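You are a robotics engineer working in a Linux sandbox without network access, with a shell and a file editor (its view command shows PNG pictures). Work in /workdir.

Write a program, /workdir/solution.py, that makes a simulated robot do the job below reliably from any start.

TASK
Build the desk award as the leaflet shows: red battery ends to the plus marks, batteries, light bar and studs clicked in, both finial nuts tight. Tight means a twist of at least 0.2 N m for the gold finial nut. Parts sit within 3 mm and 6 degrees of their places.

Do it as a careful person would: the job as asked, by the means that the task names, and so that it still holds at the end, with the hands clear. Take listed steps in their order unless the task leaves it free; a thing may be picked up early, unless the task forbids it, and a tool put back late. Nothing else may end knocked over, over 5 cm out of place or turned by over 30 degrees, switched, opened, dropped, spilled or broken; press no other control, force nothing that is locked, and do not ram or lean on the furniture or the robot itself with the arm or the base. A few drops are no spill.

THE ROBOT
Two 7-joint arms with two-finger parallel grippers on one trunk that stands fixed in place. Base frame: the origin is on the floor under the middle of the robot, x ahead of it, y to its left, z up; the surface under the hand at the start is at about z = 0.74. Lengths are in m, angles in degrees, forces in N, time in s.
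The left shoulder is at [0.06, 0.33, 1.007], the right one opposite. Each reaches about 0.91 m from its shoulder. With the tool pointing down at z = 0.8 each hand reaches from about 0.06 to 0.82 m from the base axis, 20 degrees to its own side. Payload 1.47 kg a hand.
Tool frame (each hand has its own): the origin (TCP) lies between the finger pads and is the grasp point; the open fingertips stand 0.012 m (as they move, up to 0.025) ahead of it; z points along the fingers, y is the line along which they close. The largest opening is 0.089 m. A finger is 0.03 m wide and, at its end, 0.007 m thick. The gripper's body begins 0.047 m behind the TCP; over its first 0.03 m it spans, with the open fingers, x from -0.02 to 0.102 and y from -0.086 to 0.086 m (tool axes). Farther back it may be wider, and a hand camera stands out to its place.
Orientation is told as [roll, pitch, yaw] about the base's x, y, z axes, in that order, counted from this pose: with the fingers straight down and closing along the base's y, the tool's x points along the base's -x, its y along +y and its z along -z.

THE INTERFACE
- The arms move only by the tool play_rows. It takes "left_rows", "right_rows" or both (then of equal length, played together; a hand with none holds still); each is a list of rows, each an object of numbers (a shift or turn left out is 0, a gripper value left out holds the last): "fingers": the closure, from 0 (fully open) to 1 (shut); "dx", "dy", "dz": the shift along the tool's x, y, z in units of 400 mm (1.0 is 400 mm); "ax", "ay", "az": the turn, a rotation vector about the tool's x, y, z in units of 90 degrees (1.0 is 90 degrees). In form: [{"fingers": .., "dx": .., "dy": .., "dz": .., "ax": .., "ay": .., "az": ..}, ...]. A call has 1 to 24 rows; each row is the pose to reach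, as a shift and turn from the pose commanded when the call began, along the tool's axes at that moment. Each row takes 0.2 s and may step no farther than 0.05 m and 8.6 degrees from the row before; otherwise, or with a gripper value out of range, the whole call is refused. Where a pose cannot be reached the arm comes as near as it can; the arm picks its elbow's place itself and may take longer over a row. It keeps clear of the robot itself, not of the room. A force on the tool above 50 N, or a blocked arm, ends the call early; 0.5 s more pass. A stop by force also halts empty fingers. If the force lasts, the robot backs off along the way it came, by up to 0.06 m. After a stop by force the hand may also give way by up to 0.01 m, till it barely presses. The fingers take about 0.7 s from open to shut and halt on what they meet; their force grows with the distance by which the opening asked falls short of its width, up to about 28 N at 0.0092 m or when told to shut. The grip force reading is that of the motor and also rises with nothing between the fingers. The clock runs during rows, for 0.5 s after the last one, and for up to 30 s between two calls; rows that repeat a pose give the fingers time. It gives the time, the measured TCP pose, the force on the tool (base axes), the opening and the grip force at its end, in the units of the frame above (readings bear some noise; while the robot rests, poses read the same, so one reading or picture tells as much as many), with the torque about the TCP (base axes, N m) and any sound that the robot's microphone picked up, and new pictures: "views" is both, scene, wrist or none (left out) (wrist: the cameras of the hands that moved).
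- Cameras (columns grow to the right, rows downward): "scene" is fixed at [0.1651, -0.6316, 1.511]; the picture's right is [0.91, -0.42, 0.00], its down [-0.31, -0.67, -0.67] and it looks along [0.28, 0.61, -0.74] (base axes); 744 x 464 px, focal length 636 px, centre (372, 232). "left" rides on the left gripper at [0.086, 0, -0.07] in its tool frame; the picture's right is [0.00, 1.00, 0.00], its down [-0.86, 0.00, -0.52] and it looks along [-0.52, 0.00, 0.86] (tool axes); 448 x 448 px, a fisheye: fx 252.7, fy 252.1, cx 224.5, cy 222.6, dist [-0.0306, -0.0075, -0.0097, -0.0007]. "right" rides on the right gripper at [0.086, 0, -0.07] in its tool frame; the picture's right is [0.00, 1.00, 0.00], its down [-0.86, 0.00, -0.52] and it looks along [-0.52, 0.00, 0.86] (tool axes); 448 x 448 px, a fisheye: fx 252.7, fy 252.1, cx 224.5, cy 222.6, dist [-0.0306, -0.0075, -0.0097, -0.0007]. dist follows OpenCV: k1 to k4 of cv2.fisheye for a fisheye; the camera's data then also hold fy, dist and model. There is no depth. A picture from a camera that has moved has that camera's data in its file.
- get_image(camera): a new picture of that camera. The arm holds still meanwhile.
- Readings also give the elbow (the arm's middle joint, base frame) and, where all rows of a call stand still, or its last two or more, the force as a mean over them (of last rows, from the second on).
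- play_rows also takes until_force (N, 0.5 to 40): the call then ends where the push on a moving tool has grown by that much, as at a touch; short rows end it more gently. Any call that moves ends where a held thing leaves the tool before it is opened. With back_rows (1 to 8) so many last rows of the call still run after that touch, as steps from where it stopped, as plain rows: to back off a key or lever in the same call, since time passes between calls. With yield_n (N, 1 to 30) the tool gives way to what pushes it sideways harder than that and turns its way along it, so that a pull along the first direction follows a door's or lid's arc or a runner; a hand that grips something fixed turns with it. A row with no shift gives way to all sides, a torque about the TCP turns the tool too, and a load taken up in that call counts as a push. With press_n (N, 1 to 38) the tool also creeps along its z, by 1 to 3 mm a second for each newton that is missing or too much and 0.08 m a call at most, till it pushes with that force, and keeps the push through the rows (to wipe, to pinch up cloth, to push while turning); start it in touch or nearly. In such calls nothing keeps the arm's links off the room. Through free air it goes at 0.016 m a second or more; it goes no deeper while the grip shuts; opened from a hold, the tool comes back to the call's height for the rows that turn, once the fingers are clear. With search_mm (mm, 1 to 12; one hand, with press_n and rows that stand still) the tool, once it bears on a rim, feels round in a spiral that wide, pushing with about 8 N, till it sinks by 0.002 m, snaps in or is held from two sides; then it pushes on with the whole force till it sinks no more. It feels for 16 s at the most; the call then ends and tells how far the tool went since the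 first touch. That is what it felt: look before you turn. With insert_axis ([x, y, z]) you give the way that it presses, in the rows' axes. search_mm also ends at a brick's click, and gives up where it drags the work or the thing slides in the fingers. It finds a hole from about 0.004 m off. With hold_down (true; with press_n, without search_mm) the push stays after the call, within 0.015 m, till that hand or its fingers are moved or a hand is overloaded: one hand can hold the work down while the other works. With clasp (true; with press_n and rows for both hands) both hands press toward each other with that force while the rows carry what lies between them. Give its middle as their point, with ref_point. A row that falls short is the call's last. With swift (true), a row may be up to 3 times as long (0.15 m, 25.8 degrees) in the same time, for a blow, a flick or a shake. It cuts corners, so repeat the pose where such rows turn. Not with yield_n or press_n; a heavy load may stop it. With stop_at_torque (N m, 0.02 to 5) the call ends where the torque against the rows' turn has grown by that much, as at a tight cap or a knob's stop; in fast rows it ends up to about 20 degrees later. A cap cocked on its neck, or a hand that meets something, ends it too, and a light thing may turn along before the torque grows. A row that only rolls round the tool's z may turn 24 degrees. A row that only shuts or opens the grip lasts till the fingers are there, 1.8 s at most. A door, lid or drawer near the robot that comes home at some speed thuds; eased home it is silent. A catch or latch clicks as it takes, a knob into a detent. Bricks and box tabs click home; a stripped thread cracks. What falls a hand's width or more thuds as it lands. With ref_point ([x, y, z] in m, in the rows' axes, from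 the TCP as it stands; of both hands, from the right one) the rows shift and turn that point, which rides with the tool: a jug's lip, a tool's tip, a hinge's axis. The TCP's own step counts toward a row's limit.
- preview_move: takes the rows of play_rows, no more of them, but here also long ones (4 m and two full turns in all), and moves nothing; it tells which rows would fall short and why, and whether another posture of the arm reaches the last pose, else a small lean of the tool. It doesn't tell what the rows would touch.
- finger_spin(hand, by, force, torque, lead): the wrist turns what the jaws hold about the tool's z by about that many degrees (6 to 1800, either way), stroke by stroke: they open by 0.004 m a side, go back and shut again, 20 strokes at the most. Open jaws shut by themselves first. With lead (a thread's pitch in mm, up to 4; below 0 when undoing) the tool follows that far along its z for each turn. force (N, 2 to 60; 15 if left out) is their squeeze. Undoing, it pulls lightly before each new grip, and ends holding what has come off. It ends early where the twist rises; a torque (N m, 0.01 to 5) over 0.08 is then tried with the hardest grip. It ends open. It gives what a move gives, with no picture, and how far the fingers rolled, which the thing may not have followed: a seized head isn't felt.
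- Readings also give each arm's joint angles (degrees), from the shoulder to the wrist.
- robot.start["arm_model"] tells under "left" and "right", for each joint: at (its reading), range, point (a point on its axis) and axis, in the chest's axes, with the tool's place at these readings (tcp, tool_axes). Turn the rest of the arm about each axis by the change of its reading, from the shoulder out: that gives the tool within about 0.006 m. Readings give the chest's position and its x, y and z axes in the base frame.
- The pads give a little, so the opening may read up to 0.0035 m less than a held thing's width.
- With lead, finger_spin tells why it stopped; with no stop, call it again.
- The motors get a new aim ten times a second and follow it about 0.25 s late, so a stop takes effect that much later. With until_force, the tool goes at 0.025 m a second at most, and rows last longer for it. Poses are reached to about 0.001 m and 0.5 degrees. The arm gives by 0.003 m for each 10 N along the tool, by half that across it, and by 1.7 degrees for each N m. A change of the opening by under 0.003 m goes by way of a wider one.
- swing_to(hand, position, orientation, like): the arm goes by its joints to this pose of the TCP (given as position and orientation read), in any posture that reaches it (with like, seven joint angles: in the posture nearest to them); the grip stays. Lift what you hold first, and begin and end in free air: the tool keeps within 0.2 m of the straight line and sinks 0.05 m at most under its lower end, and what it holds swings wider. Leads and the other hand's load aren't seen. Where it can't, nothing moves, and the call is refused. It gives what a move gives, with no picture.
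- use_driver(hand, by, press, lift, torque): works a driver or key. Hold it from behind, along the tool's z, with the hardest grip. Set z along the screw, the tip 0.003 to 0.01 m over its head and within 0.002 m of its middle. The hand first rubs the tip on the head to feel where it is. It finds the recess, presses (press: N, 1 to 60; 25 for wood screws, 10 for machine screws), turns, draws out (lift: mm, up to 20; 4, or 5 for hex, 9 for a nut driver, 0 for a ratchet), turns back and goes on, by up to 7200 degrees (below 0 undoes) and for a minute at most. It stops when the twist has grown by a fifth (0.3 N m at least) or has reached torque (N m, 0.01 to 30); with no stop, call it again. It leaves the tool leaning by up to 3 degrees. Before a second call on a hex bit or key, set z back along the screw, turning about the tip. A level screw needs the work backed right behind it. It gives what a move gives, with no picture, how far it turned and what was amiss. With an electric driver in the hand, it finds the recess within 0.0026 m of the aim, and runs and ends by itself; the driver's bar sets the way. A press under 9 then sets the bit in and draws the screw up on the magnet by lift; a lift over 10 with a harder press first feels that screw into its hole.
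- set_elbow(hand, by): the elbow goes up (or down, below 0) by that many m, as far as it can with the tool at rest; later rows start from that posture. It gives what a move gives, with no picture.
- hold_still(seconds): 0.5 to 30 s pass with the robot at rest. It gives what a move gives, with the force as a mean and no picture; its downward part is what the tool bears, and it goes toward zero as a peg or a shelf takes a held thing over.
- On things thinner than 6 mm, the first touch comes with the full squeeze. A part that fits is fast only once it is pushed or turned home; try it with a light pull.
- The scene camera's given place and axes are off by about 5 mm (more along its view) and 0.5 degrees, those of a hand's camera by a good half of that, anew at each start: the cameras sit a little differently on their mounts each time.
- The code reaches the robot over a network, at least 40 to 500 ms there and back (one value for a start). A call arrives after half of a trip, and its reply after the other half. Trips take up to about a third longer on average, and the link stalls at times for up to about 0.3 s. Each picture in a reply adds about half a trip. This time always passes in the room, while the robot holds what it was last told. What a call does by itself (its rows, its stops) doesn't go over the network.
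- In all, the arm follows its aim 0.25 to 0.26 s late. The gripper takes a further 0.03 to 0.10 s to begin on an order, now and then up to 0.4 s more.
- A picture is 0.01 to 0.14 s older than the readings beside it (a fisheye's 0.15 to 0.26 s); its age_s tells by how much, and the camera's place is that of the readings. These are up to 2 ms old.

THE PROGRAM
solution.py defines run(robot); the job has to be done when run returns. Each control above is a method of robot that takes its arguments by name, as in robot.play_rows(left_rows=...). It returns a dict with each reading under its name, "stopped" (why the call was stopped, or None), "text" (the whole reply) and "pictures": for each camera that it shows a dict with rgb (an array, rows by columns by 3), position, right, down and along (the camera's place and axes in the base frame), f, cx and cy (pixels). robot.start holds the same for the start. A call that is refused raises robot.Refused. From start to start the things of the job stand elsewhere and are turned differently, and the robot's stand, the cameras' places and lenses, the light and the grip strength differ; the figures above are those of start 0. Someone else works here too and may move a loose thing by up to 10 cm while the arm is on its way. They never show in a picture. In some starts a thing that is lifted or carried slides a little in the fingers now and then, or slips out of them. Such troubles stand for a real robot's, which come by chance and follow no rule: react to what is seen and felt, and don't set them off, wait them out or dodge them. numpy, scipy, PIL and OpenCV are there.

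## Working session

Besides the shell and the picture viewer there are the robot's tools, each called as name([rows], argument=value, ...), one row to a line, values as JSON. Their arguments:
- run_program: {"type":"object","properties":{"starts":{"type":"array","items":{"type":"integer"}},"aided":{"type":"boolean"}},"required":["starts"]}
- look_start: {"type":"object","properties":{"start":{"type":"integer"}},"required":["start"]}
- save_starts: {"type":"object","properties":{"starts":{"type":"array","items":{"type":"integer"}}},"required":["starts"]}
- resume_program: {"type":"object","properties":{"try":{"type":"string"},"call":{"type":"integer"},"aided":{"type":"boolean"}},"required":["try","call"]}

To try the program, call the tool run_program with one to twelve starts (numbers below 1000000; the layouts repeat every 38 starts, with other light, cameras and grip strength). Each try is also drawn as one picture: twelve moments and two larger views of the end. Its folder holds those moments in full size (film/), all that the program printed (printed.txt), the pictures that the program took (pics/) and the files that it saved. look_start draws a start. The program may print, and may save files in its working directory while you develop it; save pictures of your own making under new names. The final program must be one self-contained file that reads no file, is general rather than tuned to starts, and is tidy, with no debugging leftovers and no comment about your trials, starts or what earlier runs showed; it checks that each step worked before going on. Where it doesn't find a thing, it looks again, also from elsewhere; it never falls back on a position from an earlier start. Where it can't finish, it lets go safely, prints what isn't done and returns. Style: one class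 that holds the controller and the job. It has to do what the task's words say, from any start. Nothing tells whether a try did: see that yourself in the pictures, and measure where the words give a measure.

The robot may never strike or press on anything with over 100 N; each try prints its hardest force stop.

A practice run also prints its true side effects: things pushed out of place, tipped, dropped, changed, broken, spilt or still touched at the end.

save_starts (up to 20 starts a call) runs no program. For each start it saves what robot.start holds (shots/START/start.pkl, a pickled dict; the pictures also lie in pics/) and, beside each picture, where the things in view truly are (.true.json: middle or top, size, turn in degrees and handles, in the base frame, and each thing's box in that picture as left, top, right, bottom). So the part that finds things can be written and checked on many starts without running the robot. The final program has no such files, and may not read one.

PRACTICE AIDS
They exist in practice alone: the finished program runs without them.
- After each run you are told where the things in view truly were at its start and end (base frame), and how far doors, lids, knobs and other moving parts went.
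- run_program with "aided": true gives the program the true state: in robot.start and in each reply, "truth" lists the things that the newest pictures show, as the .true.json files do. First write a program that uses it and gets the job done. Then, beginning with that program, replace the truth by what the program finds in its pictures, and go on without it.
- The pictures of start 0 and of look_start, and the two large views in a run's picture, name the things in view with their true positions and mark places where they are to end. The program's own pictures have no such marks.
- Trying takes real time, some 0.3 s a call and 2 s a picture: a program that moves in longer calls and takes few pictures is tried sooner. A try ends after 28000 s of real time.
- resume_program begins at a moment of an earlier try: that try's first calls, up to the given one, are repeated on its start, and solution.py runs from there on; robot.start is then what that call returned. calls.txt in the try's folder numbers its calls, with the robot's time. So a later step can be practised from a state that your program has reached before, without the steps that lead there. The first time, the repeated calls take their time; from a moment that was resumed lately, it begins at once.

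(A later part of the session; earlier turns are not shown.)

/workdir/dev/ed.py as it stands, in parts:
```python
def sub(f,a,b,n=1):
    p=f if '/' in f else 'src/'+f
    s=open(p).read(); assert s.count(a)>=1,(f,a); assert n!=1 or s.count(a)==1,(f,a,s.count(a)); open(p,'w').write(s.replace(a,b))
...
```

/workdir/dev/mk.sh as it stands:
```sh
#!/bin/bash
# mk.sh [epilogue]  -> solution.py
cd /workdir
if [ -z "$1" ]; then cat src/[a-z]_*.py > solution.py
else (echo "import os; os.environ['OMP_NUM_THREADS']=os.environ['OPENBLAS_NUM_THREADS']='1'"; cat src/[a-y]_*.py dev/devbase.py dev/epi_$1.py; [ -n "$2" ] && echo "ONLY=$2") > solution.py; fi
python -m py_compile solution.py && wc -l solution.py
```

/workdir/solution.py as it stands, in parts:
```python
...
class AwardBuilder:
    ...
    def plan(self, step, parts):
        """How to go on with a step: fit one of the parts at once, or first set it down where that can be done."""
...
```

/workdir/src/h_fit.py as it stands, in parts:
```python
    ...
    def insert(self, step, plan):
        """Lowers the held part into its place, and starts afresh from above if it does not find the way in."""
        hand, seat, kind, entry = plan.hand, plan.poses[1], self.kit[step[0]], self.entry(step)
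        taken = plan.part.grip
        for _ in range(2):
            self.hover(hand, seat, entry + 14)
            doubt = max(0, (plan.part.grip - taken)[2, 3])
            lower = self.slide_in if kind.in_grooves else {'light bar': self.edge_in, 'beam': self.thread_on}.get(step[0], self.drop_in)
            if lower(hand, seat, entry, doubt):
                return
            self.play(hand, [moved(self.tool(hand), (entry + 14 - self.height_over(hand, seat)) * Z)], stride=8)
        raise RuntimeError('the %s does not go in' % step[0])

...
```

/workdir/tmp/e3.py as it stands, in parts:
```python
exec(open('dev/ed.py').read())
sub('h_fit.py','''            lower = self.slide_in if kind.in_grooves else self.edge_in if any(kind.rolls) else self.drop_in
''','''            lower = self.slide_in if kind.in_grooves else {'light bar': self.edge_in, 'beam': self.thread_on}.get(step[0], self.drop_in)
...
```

```bash
cd /workdir && dev/mk.sh && cp solution.py tmp/solution_031.py && diff tmp/solution_028.py solution.py; awk 'length>135{print FNR": "length}' solution.py; ls -d runs/*_start3[4-9]* | sed 's/.*start//' | sort -u | tr '\n' ' '
```

```text
1971 solution.py
1706c1706
<             lower = self.slide_in if kind.in_grooves else self.edge_in if any(kind.rolls) else self.drop_in
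---
>             lower = self.slide_in if kind.in_grooves else {'light bar': self.edge_in, 'beam': self.thread_on}.get(step[0], self.drop_in)
1712a1713,1727
>         self.line_up(hand, seat, entry + np.array([11, 8, 6, 4]))
>         return self.feel_down(hand, seat, entry, doubt)
> 
>     def thread_on(self, hand, seat, entry, doubt):
>         """Tries a part on both rods at once, too lightly to cock it on one of them, each time a little to another side."""
>         mouth = moved(seat, entry * Z)
>         self.line_up(hand, mouth, (11, 8))
>         for offset in [(0, 0), *circle(1.5, sides=6), *circle(2.8, sides=10)]:
>             self.line_up(hand, mouth @ frame((*offset, 0)), (6, 4.5, 3))
>             self.sink(hand, seat, (0, entry), 2.5)
>             if self.height_over(hand, mouth) + min(doubt, 4) < -7:
>                 return self.feel_down(hand, seat, entry, doubt)
>         return False
> 
>     def feel_down(self, hand, seat, entry, doubt):
1716d1730
<         self.line_up(hand, seat, entry + np.array([11, 8, 6, 4]))
1864c1878
<         """Measures the base anew; if the mat has been pushed, all that is on it moves along on the map."""
---
>         """Measures the base anew and tells whether it is found; if the mat has been pushed, all on it moves along on the map."""
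1885a1900
>         return fitted(self.base, FIRM, (2, 1.5)).fit > 0.25
1906,1907c1921,1922
<         if at_base and not lost:
<             self.follow_base(hand)
---
>         if at_base and not lost and not (self.follow_base(hand) or self.follow_base(OTHER[hand])):
>             raise LookupError('the base no longer stands in its corner stops')
1946c1961
<         except self.setbacks as trouble:
---
>         except (*self.setbacks, LookupError) as trouble:
1951,1952c1966,1967
<             except self.setbacks as trouble:
<                 print('The hands are not both free and at rest: %s' % trouble)
---
>             except (*self.setbacks, LookupError) as trouble:
>                 print('While getting the hands clear: %s.' % trouble)
1706: 136
340 341 342 343 345 38 39 
```

```bash
cd /workdir && python - <<'E'
exec(open('dev/ed.py').read())
sub('h_fit.py',"""            lower = self.slide_in if kind.in_grooves else {'light bar': self.edge_in, 'beam': self.thread_on}.get(step[0], self.drop_in)
""","")
sub('h_fit.py',"""        taken = plan.part.grip
""","""        lower = self.slide_in if kind.in_grooves else {'light bar': self.edge_in, 'beam': self.thread_on}.get(step[0], self.drop_in)
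        taken = plan.part.grip
""")
E
dev/mk.sh && cp solution.py tmp/solution_031.py && sed -n '/def insert/,/def thread_on/p' solution.py && python -c "import solution"
```

```text
1971 solution.py
    def insert(self, step, plan):
        """Lowers the held part into its place, and starts afresh from above if it does not find the way in."""
        hand, seat, kind, entry = plan.hand, plan.poses[1], self.kit[step[0]], self.entry(step)
        lower = self.slide_in if kind.in_grooves else {'light bar': self.edge_in, 'beam': self.thread_on}.get(step[0], self.drop_in)
        taken = plan.part.grip
        for _ in range(2):
            self.hover(hand, seat, entry + 14)
            doubt = max(0, (plan.part.grip - taken)[2, 3])
            if lower(hand, seat, entry, doubt):
                return
            self.play(hand, [moved(self.tool(hand), (entry + 14 - self.height_over(hand, seat)) * Z)], stride=8)
        raise RuntimeError('the %s does not go in' % step[0])

    def drop_in(self, hand, seat, entry, doubt):
        self.line_up(hand, seat, entry + np.array([11, 8, 6, 4]))
        return self.feel_down(hand, seat, entry, doubt)

    def thread_on(self, hand, seat, entry, doubt):
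```

run_program(starts=[344,346,347,348,349,350,351,352,353,378])

```text
start 344: the program ran to its end; ended at 1419 s after 524 calls; force stops 0; side effects: none; picture: runs/031_start344/film.png
truly, at the start (base frame, m): maple battery cover middle [0.37, 0.18, 0.76], turned -90.0 degrees; grooved maple pillar middle [0.605, -0.26, 0.809], turned -90.0 degrees; grooved maple pillar middle [0.605, -0.33, 0.809], turned 90.0 degrees; blue play panel middle [0.599, 0.18, 0.784], turned -90.0 degrees; walnut middle rail middle [0.689, 0.217, 0.755], turned 25.0 degrees; gold name panel middle [0.485, 0.266, 0.759], turned 117.0 degrees; walnut top beam middle [0.403, -0.07, 0.756], turned -90.0 degrees; gold star crest middle [0.55, -0.4, 0.78], turned -90.0 degrees; green battery cell middle [0.337, -0.174, 0.756], turned 41.0 degrees; green battery cell middle [0.431, -0.423, 0.756], turned 31.0 degrees; green battery cell middle [0.312, -0.423, 0.755], turned -172.0 degrees; blue star stud middle [0.457, -0.359, 0.754], turned -46.0 degrees; blue star stud middle [0.454, -0.5, 0.745], turned 48.0 degrees; blue star stud middle [0.345, -0.267, 0.754], turned 75.0 degrees; gold finial nut middle [0.459, -0.303, 0.763], turned -26.0 degrees; gold finial nut middle [0.602, -0.402, 0.763], turned 85.0 degrees
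truly, at the end (base frame, m): maple battery cover middle [0.499, -0.07, 0.785], turned -90.0 degrees; grooved maple pillar middle [0.556, 0.005, 0.834], turned -90.0 degrees; grooved maple pillar middle [0.556, -0.145, 0.834], turned 90.0 degrees; blue play panel middle [0.556, -0.07, 0.824], turned -90.0 degrees; walnut middle rail middle [0.556, -0.07, 0.866], turned -90.0 degrees; gold name panel middle [0.556, -0.07, 0.882], turned 90.0 degrees; walnut top beam middle [0.556, -0.07, 0.901], turned -90.0 degrees; blue star stud middle [0.499, -0.07, 0.797], turned -17.0 degrees; blue star stud middle [0.499, -0.02, 0.797], turned 123.0 degrees; blue star stud middle [0.499, -0.12, 0.797], turned 54.0 degrees; white light bar middle [0.556, -0.07, 0.781], turned 90.0 degrees
Setback with the stud: stopped in row 10 (right hand): the held thing left the tool
The award is built.

start 346: the program ran to its end; ended at 1441 s after 454 calls; force stops 0; side effects: none; picture: runs/031_start346/film.png
truly, at the start (base frame, m): maple battery cover middle [0.416, 0.212, 0.76], turned 92.0 degrees; grooved maple pillar middle [0.655, -0.21, 0.809], turned -90.0 degrees; grooved maple pillar middle [0.655, -0.28, 0.809], turned 90.0 degrees; blue play panel middle [0.649, 0.23, 0.784], turned -90.0 degrees; walnut middle rail middle [0.508, 0.296, 0.755], turned -129.0 degrees; gold name panel middle [0.726, 0.245, 0.759], turned 120.0 degrees; walnut top beam middle [0.453, -0.02, 0.756], turned -90.0 degrees; gold star crest middle [0.6, -0.35, 0.78], turned -90.0 degrees; green battery cell middle [0.391, 0.005, 0.756], turned 75.0 degrees; green battery cell middle [0.402, -0.09, 0.756], turned -113.0 degrees; green battery cell middle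 [0.392, -0.146, 0.756], turned -157.0 degrees; blue star stud middle [0.356, -0.361, 0.75], turned -33.0 degrees; blue star stud middle [0.566, -0.384, 0.754], turned 163.0 degrees; blue star stud middle [0.531, -0.233, 0.754], turned 118.0 degrees; gold finial nut middle [0.645, -0.32, 0.763], turned 178.0 degrees; gold finial nut middle [0.601, -0.19, 0.763], turned -165.0 degrees
truly, at the end (base frame, m): maple battery cover middle [0.549, -0.02, 0.785], turned 90.0 degrees; grooved maple pillar middle [0.607, 0.055, 0.834], turned -89.0 degrees; grooved maple pillar middle [0.607, -0.095, 0.834], turned 90.0 degrees; blue play panel middle [0.606, -0.02, 0.824], turned -90.0 degrees; walnut middle rail middle [0.607, -0.02, 0.866], turned 90.0 degrees; gold name panel middle [0.607, -0.019, 0.882], turned 90.0 degrees; walnut top beam middle [0.607, -0.02, 0.901], turned -90.0 degrees; gold star crest middle [0.607, -0.02, 0.929], turned 90.0 degrees; blue star stud middle [0.549, -0.07, 0.797], turned 128.0 degrees; blue star stud middle [0.549, -0.02, 0.797], turned -170.0 degrees; blue star stud middle [0.549, 0.03, 0.797], turned 126.0 degrees; gold finial nut middle [0.607, -0.095, 0.922], turned 145.0 degrees; gold finial nut middle [0.606, 0.055, 0.922], turned -176.0 degrees; white light bar middle [0.606, -0.02, 0.781], turned -90.0 degrees
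The award is built.

start 347: the program ran to its end; ended at 1456 s after 584 calls; force stops 0; side effects: none; picture: runs/031_start347/film.png
truly, at the start (base frame, m): maple battery cover middle [0.37, 0.38, 0.76], turned -90.0 degrees; grooved maple pillar middle [0.605, -0.06, 0.809], turned -90.0 degrees; grooved maple pillar middle [0.605, -0.13, 0.809], turned 90.0 degrees; blue play panel middle [0.599, 0.38, 0.784], turned -90.0 degrees; walnut middle rail middle [0.634, 0.375, 0.755], turned 81.0 degrees; gold name panel middle [0.504, 0.445, 0.759], turned -1.0 degrees; walnut top beam middle [0.403, 0.13, 0.756], turned -90.0 degrees; gold star crest middle [0.55, -0.2, 0.78], turned -90.0 degrees; green battery cell middle [0.543, -0.302, 0.747], turned -143.0 degrees; green battery cell middle [0.499, -0.041, 0.756], turned -105.0 degrees; green battery cell middle [0.414, -0.303, 0.747], turned 12.0 degrees; blue star stud middle [0.508, -0.212, 0.754], turned 136.0 degrees; blue star stud middle [0.435, -0.013, 0.754], turned 162.0 degrees; blue star stud middle [0.442, -0.104, 0.754], turned 26.0 degrees; gold finial nut middle [0.301, -0.115, 0.754], turned 160.0 degrees; gold finial nut middle [0.613, -0.222, 0.763], turned 29.0 degrees
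truly, at the end (base frame, m): maple battery cover middle [0.499, 0.129, 0.785], turned 90.0 degrees; grooved maple pillar middle [0.556, 0.205, 0.834], turned -89.0 degrees; grooved maple pillar middle [0.557, 0.054, 0.834], turned 90.0 degrees; blue play panel middle [0.556, 0.129, 0.824], turned -90.0 degrees; walnut middle rail middle [0.557, 0.13, 0.866], turned -90.0 degrees; walnut top beam middle [0.556, 0.13, 0.901], turned -89.0 degrees; gold star crest middle [0.556, 0.13, 0.929], turned -90.0 degrees; gold finial nut middle [0.556, 0.205, 0.922], turned -115.0 degrees; white light bar middle [0.556, 0.13, 0.781], turned -90.0 degrees
The award is built.

start 348: the program ran to its end; ended at 1424 s after 495 calls; force stops 1, the hardest at 50 N; side effects: none; picture: runs/031_start348/film.png
truly, at the start (base frame, m): maple battery cover middle [0.479, 0.255, 0.76], turned -94.0 degrees; grooved maple pillar middle [0.605, -0.21, 0.809], turned -90.0 degrees; grooved maple pillar middle [0.605, -0.28, 0.809], turned 90.0 degrees; blue play panel middle [0.599, 0.23, 0.784], turned -90.0 degrees; walnut middle rail middle [0.646, 0.215, 0.755], turned 78.0 degrees; gold name panel middle [0.294, 0.109, 0.75], turned -90.0 degrees; walnut top beam middle [0.403, -0.02, 0.756], turned -90.0 degrees; gold star crest middle [0.55, -0.35, 0.78], turned -90.0 degrees; green battery cell middle [0.43, -0.217, 0.756], turned -15.0 degrees; green battery cell middle [0.589, -0.382, 0.756], turned 55.0 degrees; green battery cell middle [0.313, -0.349, 0.756], turned -179.0 degrees; blue star stud middle [0.322, -0.304, 0.754], turned 149.0 degrees; blue star stud middle [0.427, -0.263, 0.754], turned -164.0 degrees; blue star stud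 middle [0.302, -0.243, 0.745], turned -61.0 degrees; gold finial nut middle [0.531, -0.442, 0.754], turned -79.0 degrees; gold finial nut middle [0.409, -0.149, 0.763], turned 70.0 degrees
truly, at the end (base frame, m): maple battery cover middle [0.5, -0.019, 0.785], turned -90.0 degrees; grooved maple pillar middle [0.556, 0.055, 0.834], turned -90.0 degrees; grooved maple pillar middle [0.557, -0.095, 0.834], turned 90.0 degrees; blue play panel middle [0.556, -0.021, 0.824], turned -90.0 degrees; walnut middle rail middle [0.556, -0.02, 0.866], turned -90.0 degrees; walnut top beam middle [0.556, -0.02, 0.901], turned -90.0 degrees; gold star crest middle [0.556, -0.02, 0.929], turned 90.0 degrees; blue star stud middle [0.5, -0.019, 0.797], turned 126.0 degrees; blue star stud middle [0.5, 0.031, 0.797], turned -19.0 degrees; blue star stud middle [0.5, -0.069, 0.797], turned 53.0 degrees; gold finial nut middle [0.556, 0.055, 0.922], turned -47.0 degrees; gold finial nut middle [0.556, -0.095, 0.922], turned 61.0 degrees; white light bar middle [0.556, -0.02, 0.781], turned -90.0 degrees
The award is built.

start 349: the program ran to its end; ended at 1494 s after 539 calls; force stops 0; side effects: none; picture: runs/031_start349/film.png
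truly, at the start (base frame, m): maple battery cover middle [0.37, 0.23, 0.76], turned -90.0 degrees; grooved maple pillar middle [0.605, -0.21, 0.809], turned -90.0 degrees; grooved maple pillar middle [0.605, -0.28, 0.809], turned 90.0 degrees; blue play panel middle [0.599, 0.23, 0.784], turned -90.0 degrees; walnut middle rail middle [0.465, 0.23, 0.755], turned -90.0 degrees; gold name panel middle [0.693, 0.261, 0.759], turned -106.0 degrees; walnut top beam middle [0.403, -0.02, 0.756], turned -90.0 degrees; gold star crest middle [0.55, -0.35, 0.78], turned -90.0 degrees; green battery cell middle [0.355, -0.215, 0.756], turned -90.0 degrees; green battery cell middle [0.448, -0.455, 0.747], turned 139.0 degrees; green battery cell middle [0.458, -0.281, 0.756], turned -65.0 degrees; blue star stud middle [0.309, -0.396, 0.75], turned -64.0 degrees; blue star stud middle [0.542, -0.197, 0.754], turned 171.0 degrees; blue star stud middle [0.303, -0.323, 0.75], turned 117.0 degrees; gold finial nut middle [0.419, -0.388, 0.763], turned -54.0 degrees; gold finial nut middle [0.426, -0.158, 0.763], turned 68.0 degrees
truly, at the end (base frame, m): maple battery cover middle [0.499, -0.02, 0.785], turned -90.0 degrees; grooved maple pillar middle [0.557, 0.055, 0.834], turned -90.0 degrees; grooved maple pillar middle [0.556, -0.095, 0.834], turned 88.0 degrees; blue play panel middle [0.556, -0.02, 0.824], turned -90.0 degrees; walnut middle rail middle [0.556, -0.02, 0.866], turned -90.0 degrees; walnut top beam middle [0.556, -0.021, 0.901], turned -90.0 degrees; gold star crest middle [0.556, -0.021, 0.929], turned 90.0 degrees; blue star stud middle [0.499, -0.02, 0.797], turned -91.0 degrees; blue star stud middle [0.499, 0.03, 0.797], turned -163.0 degrees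; blue star stud middle [0.498, -0.07, 0.797], turned -99.0 degrees; gold finial nut middle [0.556, -0.095, 0.922], turned -18.0 degrees; gold finial nut middle [0.556, 0.055, 0.922], turned 63.0 degrees; white light bar middle [0.556, -0.02, 0.781], turned -90.0 degrees
Setback with the battery: the battery does not go in
The award is built.

start 350: the program ran to its end; ended at 1390 s after 502 calls; force stops 0; side effects: none; picture: runs/031_start350/film.png
truly, at the start (base frame, m): maple battery cover middle [0.282, 0.119, 0.76], turned 83.0 degrees; grooved maple pillar middle [0.555, -0.16, 0.809], turned -90.0 degrees; grooved maple pillar middle [0.555, -0.23, 0.809], turned 90.0 degrees; blue play panel middle [0.549, 0.28, 0.784], turned -90.0 degrees; walnut middle rail middle [0.611, 0.283, 0.755], turned 75.0 degrees; gold name panel middle [0.626, 0.173, 0.759], turned -12.0 degrees; walnut top beam middle [0.353, 0.03, 0.756], turned -90.0 degrees; gold star crest middle [0.5, -0.3, 0.78], turned -90.0 degrees; green battery cell middle [0.471, -0.413, 0.747], turned -84.0 degrees; green battery cell middle [0.389, -0.382, 0.747], turned -8.0 degrees; green battery cell middle [0.45, -0.318, 0.756], turned 18.0 degrees; blue star stud middle [0.291, -0.162, 0.754], turned -65.0 degrees; blue star stud middle [0.406, -0.244, 0.754], turned 30.0 degrees; blue star stud middle [0.541, -0.305, 0.754], turned 32.0 degrees; gold finial nut middle [0.517, -0.39, 0.754], turned 23.0 degrees; gold finial nut middle [0.353, -0.162, 0.763], turned 17.0 degrees
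truly, at the end (base frame, m): maple battery cover middle [0.449, 0.029, 0.785], turned 90.0 degrees; grooved maple pillar middle [0.506, 0.105, 0.834], turned -90.0 degrees; grooved maple pillar middle [0.506, -0.046, 0.834], turned 90.0 degrees; blue play panel middle [0.505, 0.029, 0.824], turned -90.0 degrees; walnut middle rail middle [0.506, 0.03, 0.866], turned -90.0 degrees; gold name panel middle [0.506, 0.03, 0.882], turned -90.0 degrees; walnut top beam middle [0.506, 0.03, 0.901], turned -90.0 degrees; gold star crest middle [0.506, 0.031, 0.929], turned -90.0 degrees; blue star stud middle [0.449, -0.021, 0.797], turned -161.0 degrees; blue star stud middle [0.449, 0.029, 0.797], turned 55.0 degrees; blue star stud middle [0.449, 0.079, 0.797], turned -18.0 degrees; gold finial nut middle [0.506, 0.105, 0.922], turned 50.0 degrees; gold finial nut middle [0.506, -0.045, 0.922], turned -20.0 degrees; white light bar middle [0.506, 0.03, 0.781], turned 90.0 degrees
The award is built.

start 351: the program ran to its end; ended at 1326 s after 474 calls; force stops 0; side effects: none; picture: runs/031_start351/film.png
truly, at the start (base frame, m): maple battery cover middle [0.42, 0.28, 0.76], turned -90.0 degrees; grooved maple pillar middle [0.655, -0.16, 0.809], turned -90.0 degrees; grooved maple pillar middle [0.655, -0.23, 0.809], turned 90.0 degrees; blue play panel middle [0.649, 0.28, 0.784], turned -90.0 degrees; walnut middle rail middle [0.509, 0.309, 0.755], turned -113.0 degrees; gold name panel middle [0.739, 0.27, 0.759], turned 74.0 degrees; walnut top beam middle [0.453, 0.03, 0.756], turned -90.0 degrees; gold star crest middle [0.6, -0.3, 0.78], turned -90.0 degrees; green battery cell middle [0.517, -0.373, 0.747], turned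 -79.0 degrees; green battery cell middle [0.569, -0.23, 0.756], turned -38.0 degrees; green battery cell middle [0.419, -0.209, 0.756], turned -2.0 degrees; blue star stud middle [0.527, -0.17, 0.754], turned -88.0 degrees; blue star stud middle [0.669, -0.08, 0.754], turned -67.0 degrees; blue star stud middle [0.647, -0.346, 0.751], turned 88.0 degrees; gold finial nut middle [0.366, -0.167, 0.763], turned 49.0 degrees; gold finial nut middle [0.512, -0.259, 0.763], turned -39.0 degrees
truly, at the end (base frame, m): maple battery cover middle [0.549, 0.029, 0.785], turned -90.0 degrees; grooved maple pillar middle [0.606, 0.105, 0.834], turned -89.0 degrees; grooved maple pillar middle [0.606, -0.046, 0.834], turned 91.0 degrees; blue play panel middle [0.605, 0.029, 0.824], turned -90.0 degrees; walnut middle rail middle [0.606, 0.03, 0.866], turned 90.0 degrees; walnut top beam middle [0.606, 0.03, 0.901], turned -90.0 degrees; gold star crest middle [0.607, 0.03, 0.929], turned -91.0 degrees; blue star stud middle [0.549, 0.079, 0.797], turned -162.0 degrees; blue star stud middle [0.549, -0.021, 0.797], turned -162.0 degrees; blue star stud middle [0.549, 0.029, 0.797], turned -162.0 degrees; gold finial nut middle [0.606, 0.105, 0.922], turned 26.0 degrees; gold finial nut middle [0.606, -0.045, 0.922], turned -36.0 degrees; white light bar middle [0.606, 0.03, 0.781], turned -90.0 degrees
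The award is built.

start 352: the program ran to its end; ended at 4292 s after 1456 calls; force stops 1, the hardest at 50 N; side effects: none; picture: runs/031_start352/film.png
truly, at the start (base frame, m): maple battery cover middle [0.27, 0.23, 0.76], turned -90.0 degrees; grooved maple pillar middle [0.505, -0.21, 0.809], turned -90.0 degrees; grooved maple pillar middle [0.505, -0.28, 0.809], turned 90.0 degrees; blue play panel middle [0.499, 0.23, 0.784], turned -90.0 degrees; walnut middle rail middle [0.391, 0.208, 0.755], turned 86.0 degrees; gold name panel middle [0.578, 0.202, 0.759], turned 67.0 degrees; walnut top beam middle [0.303, -0.02, 0.756], turned -90.0 degrees; gold star crest middle [0.45, -0.35, 0.78], turned -90.0 degrees; green battery cell middle [0.202, -0.324, 0.747], turned 103.0 degrees; green battery cell middle [0.233, -0.258, 0.756], turned -143.0 degrees; green battery cell middle [0.384, -0.429, 0.747], turned -145.0 degrees; blue star stud middle [0.36, -0.361, 0.754], turned -30.0 degrees; blue star stud middle [0.343, -0.176, 0.754], turned -19.0 degrees; blue star stud middle [0.376, -0.25, 0.754], turned 91.0 degrees; gold finial nut middle [0.2, -0.186, 0.758], turned 131.0 degrees; gold finial nut middle [0.504, -0.45, 0.754], turned -33.0 degrees
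truly, at the end (base frame, m): maple battery cover middle [0.401, -0.019, 0.785], turned -90.0 degrees; grooved maple pillar middle [0.458, 0.056, 0.834], turned -90.0 degrees; grooved maple pillar middle [0.458, -0.094, 0.834], turned 92.0 degrees; blue play panel middle [0.457, -0.019, 0.824], turned -90.0 degrees; walnut middle rail middle [0.458, -0.019, 0.866], turned 90.0 degrees; gold name panel middle [0.458, -0.018, 0.882], turned -90.0 degrees; walnut top beam middle [0.459, -0.018, 0.901], turned -90.0 degrees; gold star crest middle [0.311, 0.0, 0.78], turned -119.0 degrees; blue star stud middle [0.401, -0.019, 0.797], turned 53.0 degrees; blue star stud middle [0.401, -0.069, 0.797], turned 54.0 degrees; blue star stud middle [0.401, 0.031, 0.797], turned -162.0 degrees; gold finial nut middle [0.203, -0.186, 0.754], turned 134.0 degrees; gold finial nut middle [0.504, -0.45, 0.754], turned -33.0 degrees; white light bar middle [0.458, -0.019, 0.781], turned -90.0 degrees
Setback with the beam: stopped in row 7 (left hand): the held thing left the tool
Setback with the beam: the fingers have not closed on the beam
Setback with the beam: the fingers have not closed on the beam
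Setback with the beam: the fingers have not closed on the beam
Setback with the beam: stopped in row 3 (right hand): the held thing left the tool
Setback with the beam: the fingers have not closed on the beam
Setback with the beam: the fingers have not closed on the beam
Setback with the beam: the fingers have not closed on the beam
Setback with the beam: the fingers have not closed on the beam
Setback with the beam: the fingers have not closed on the beam
Setback with the crest: the crest does not go in
Setback with the crest: the crest does not go in
Setback with the crest: the crest does not go in
Setback with the crest: the crest does not go in
Setback with the crest: the crest does not go in
Setback with the crest: stopped in row 8 (left hand): the held thing left the tool
Setback with the crest: the crest does not go in
Setback with the crest: the crest does not go in
Setback with the crest: the crest has slipped out
Setback with the crest: the crest does not go in
Setback with the crest: the crest does not go in
Setback with the crest: the crest does not go in
Setback with the crest: the crest does not go in
Setback with the crest: the crest does not go in
Setback with the crest: the crest does not go in
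Stopped: the crest does not go in. Not done: crest, nut, nut.

start 353: the program ran to its end; ended at 1472 s after 515 calls; force stops 0; side effects: none; picture: runs/031_start353/film.png
truly, at the start (base frame, m): maple battery cover middle [0.427, 0.208, 0.76], turned -101.0 degrees; grooved maple pillar middle [0.605, -0.26, 0.809], turned -90.0 degrees; grooved maple pillar middle [0.605, -0.33, 0.809], turned 90.0 degrees; blue play panel middle [0.599, 0.18, 0.784], turned -90.0 degrees; walnut middle rail middle [0.676, 0.225, 0.755], turned 144.0 degrees; gold name panel middle [0.508, 0.14, 0.759], turned -80.0 degrees; walnut top beam middle [0.403, -0.07, 0.756], turned -90.0 degrees; gold star crest middle [0.55, -0.4, 0.78], turned -90.0 degrees; green battery cell middle [0.503, -0.398, 0.756], turned 48.0 degrees; green battery cell middle [0.338, -0.141, 0.756], turned 32.0 degrees; green battery cell middle [0.417, -0.262, 0.756], turned -169.0 degrees; blue star stud middle [0.389, -0.377, 0.754], turned -49.0 degrees; blue star stud middle [0.353, -0.447, 0.751], turned -64.0 degrees; blue star stud middle [0.575, -0.479, 0.745], turned 8.0 degrees; gold finial nut middle [0.35, -0.191, 0.763], turned 71.0 degrees; gold finial nut middle [0.401, -0.206, 0.763], turned 123.0 degrees
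truly, at the end (base frame, m): maple battery cover middle [0.5, -0.071, 0.785], turned -90.0 degrees; grooved maple pillar middle [0.557, 0.005, 0.834], turned -89.0 degrees; grooved maple pillar middle [0.557, -0.145, 0.834], turned 89.0 degrees; blue play panel middle [0.556, -0.071, 0.824], turned -90.0 degrees; walnut middle rail middle [0.557, -0.07, 0.866], turned 90.0 degrees; gold name panel middle [0.557, -0.071, 0.882], turned -90.0 degrees; walnut top beam middle [0.557, -0.07, 0.901], turned -90.0 degrees; gold star crest middle [0.557, -0.069, 0.929], turned 90.0 degrees; blue star stud middle [0.5, -0.021, 0.797], turned -17.0 degrees; blue star stud middle [0.5, -0.121, 0.797], turned -17.0 degrees; blue star stud middle [0.5, -0.071, 0.797], turned 54.0 degrees; gold finial nut middle [0.557, 0.005, 0.922], turned 71.0 degrees; gold finial nut middle [0.557, -0.145, 0.922], turned 111.0 degrees; white light bar middle [0.557, -0.07, 0.781], turned -90.0 degrees
The award is built.

start 378: the program ran to its end; ended at 1389 s after 489 calls; force stops 0; side effects: none; picture: runs/031_start378/film.png
truly, at the start (base frame, m): maple battery cover middle [0.327, 0.327, 0.76], turned 87.0 degrees; grooved maple pillar middle [0.605, -0.11, 0.809], turned -90.0 degrees; grooved maple pillar middle [0.605, -0.18, 0.809], turned 90.0 degrees; blue play panel middle [0.599, 0.33, 0.784], turned -90.0 degrees; walnut middle rail middle [0.685, 0.254, 0.755], turned 17.0 degrees; gold name panel middle [0.446, 0.398, 0.759], turned -21.0 degrees; walnut top beam middle [0.42, 0.131, 0.756], turned -88.0 degrees; gold star crest middle [0.55, -0.25, 0.78], turned -90.0 degrees; green battery cell middle [0.485, -0.075, 0.756], turned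 -41.0 degrees; green battery cell middle [0.548, -0.389, 0.747], turned -93.0 degrees; green battery cell middle [0.357, 0.156, 0.756], turned 66.0 degrees; blue star stud middle [0.35, -0.042, 0.754], turned 108.0 degrees; blue star stud middle [0.428, -0.296, 0.751], turned -70.0 degrees; blue star stud middle [0.507, -0.25, 0.754], turned 88.0 degrees; gold finial nut middle [0.321, 0.031, 0.763], turned -8.0 degrees; gold finial nut middle [0.413, -0.348, 0.754], turned 136.0 degrees
truly, at the end (base frame, m): maple battery cover middle [0.499, 0.08, 0.785], turned -90.0 degrees; grooved maple pillar middle [0.557, 0.155, 0.834], turned -89.0 degrees; grooved maple pillar middle [0.557, 0.005, 0.834], turned 90.0 degrees; blue play panel middle [0.557, 0.081, 0.824], turned -90.0 degrees; walnut top beam middle [0.557, 0.08, 0.901], turned -90.0 degrees; gold star crest middle [0.557, 0.08, 0.929], turned -90.0 degrees; blue star stud middle [0.499, 0.08, 0.797], turned 123.0 degrees; blue star stud middle [0.499, 0.03, 0.797], turned 61.0 degrees; blue star stud middle [0.499, 0.13, 0.797], turned 126.0 degrees; gold finial nut middle [0.557, 0.155, 0.922], turned 17.0 degrees; gold finial nut middle [0.557, 0.005, 0.922], turned 154.0 degrees; white light bar middle [0.557, 0.08, 0.781], turned 90.0 degrees
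The award is built.
```

```bash
cd /workdir && cmp solution.py tmp/solution_031.py && echo same; wc -l solution.py
```

```text
same
1971 solution.py
```

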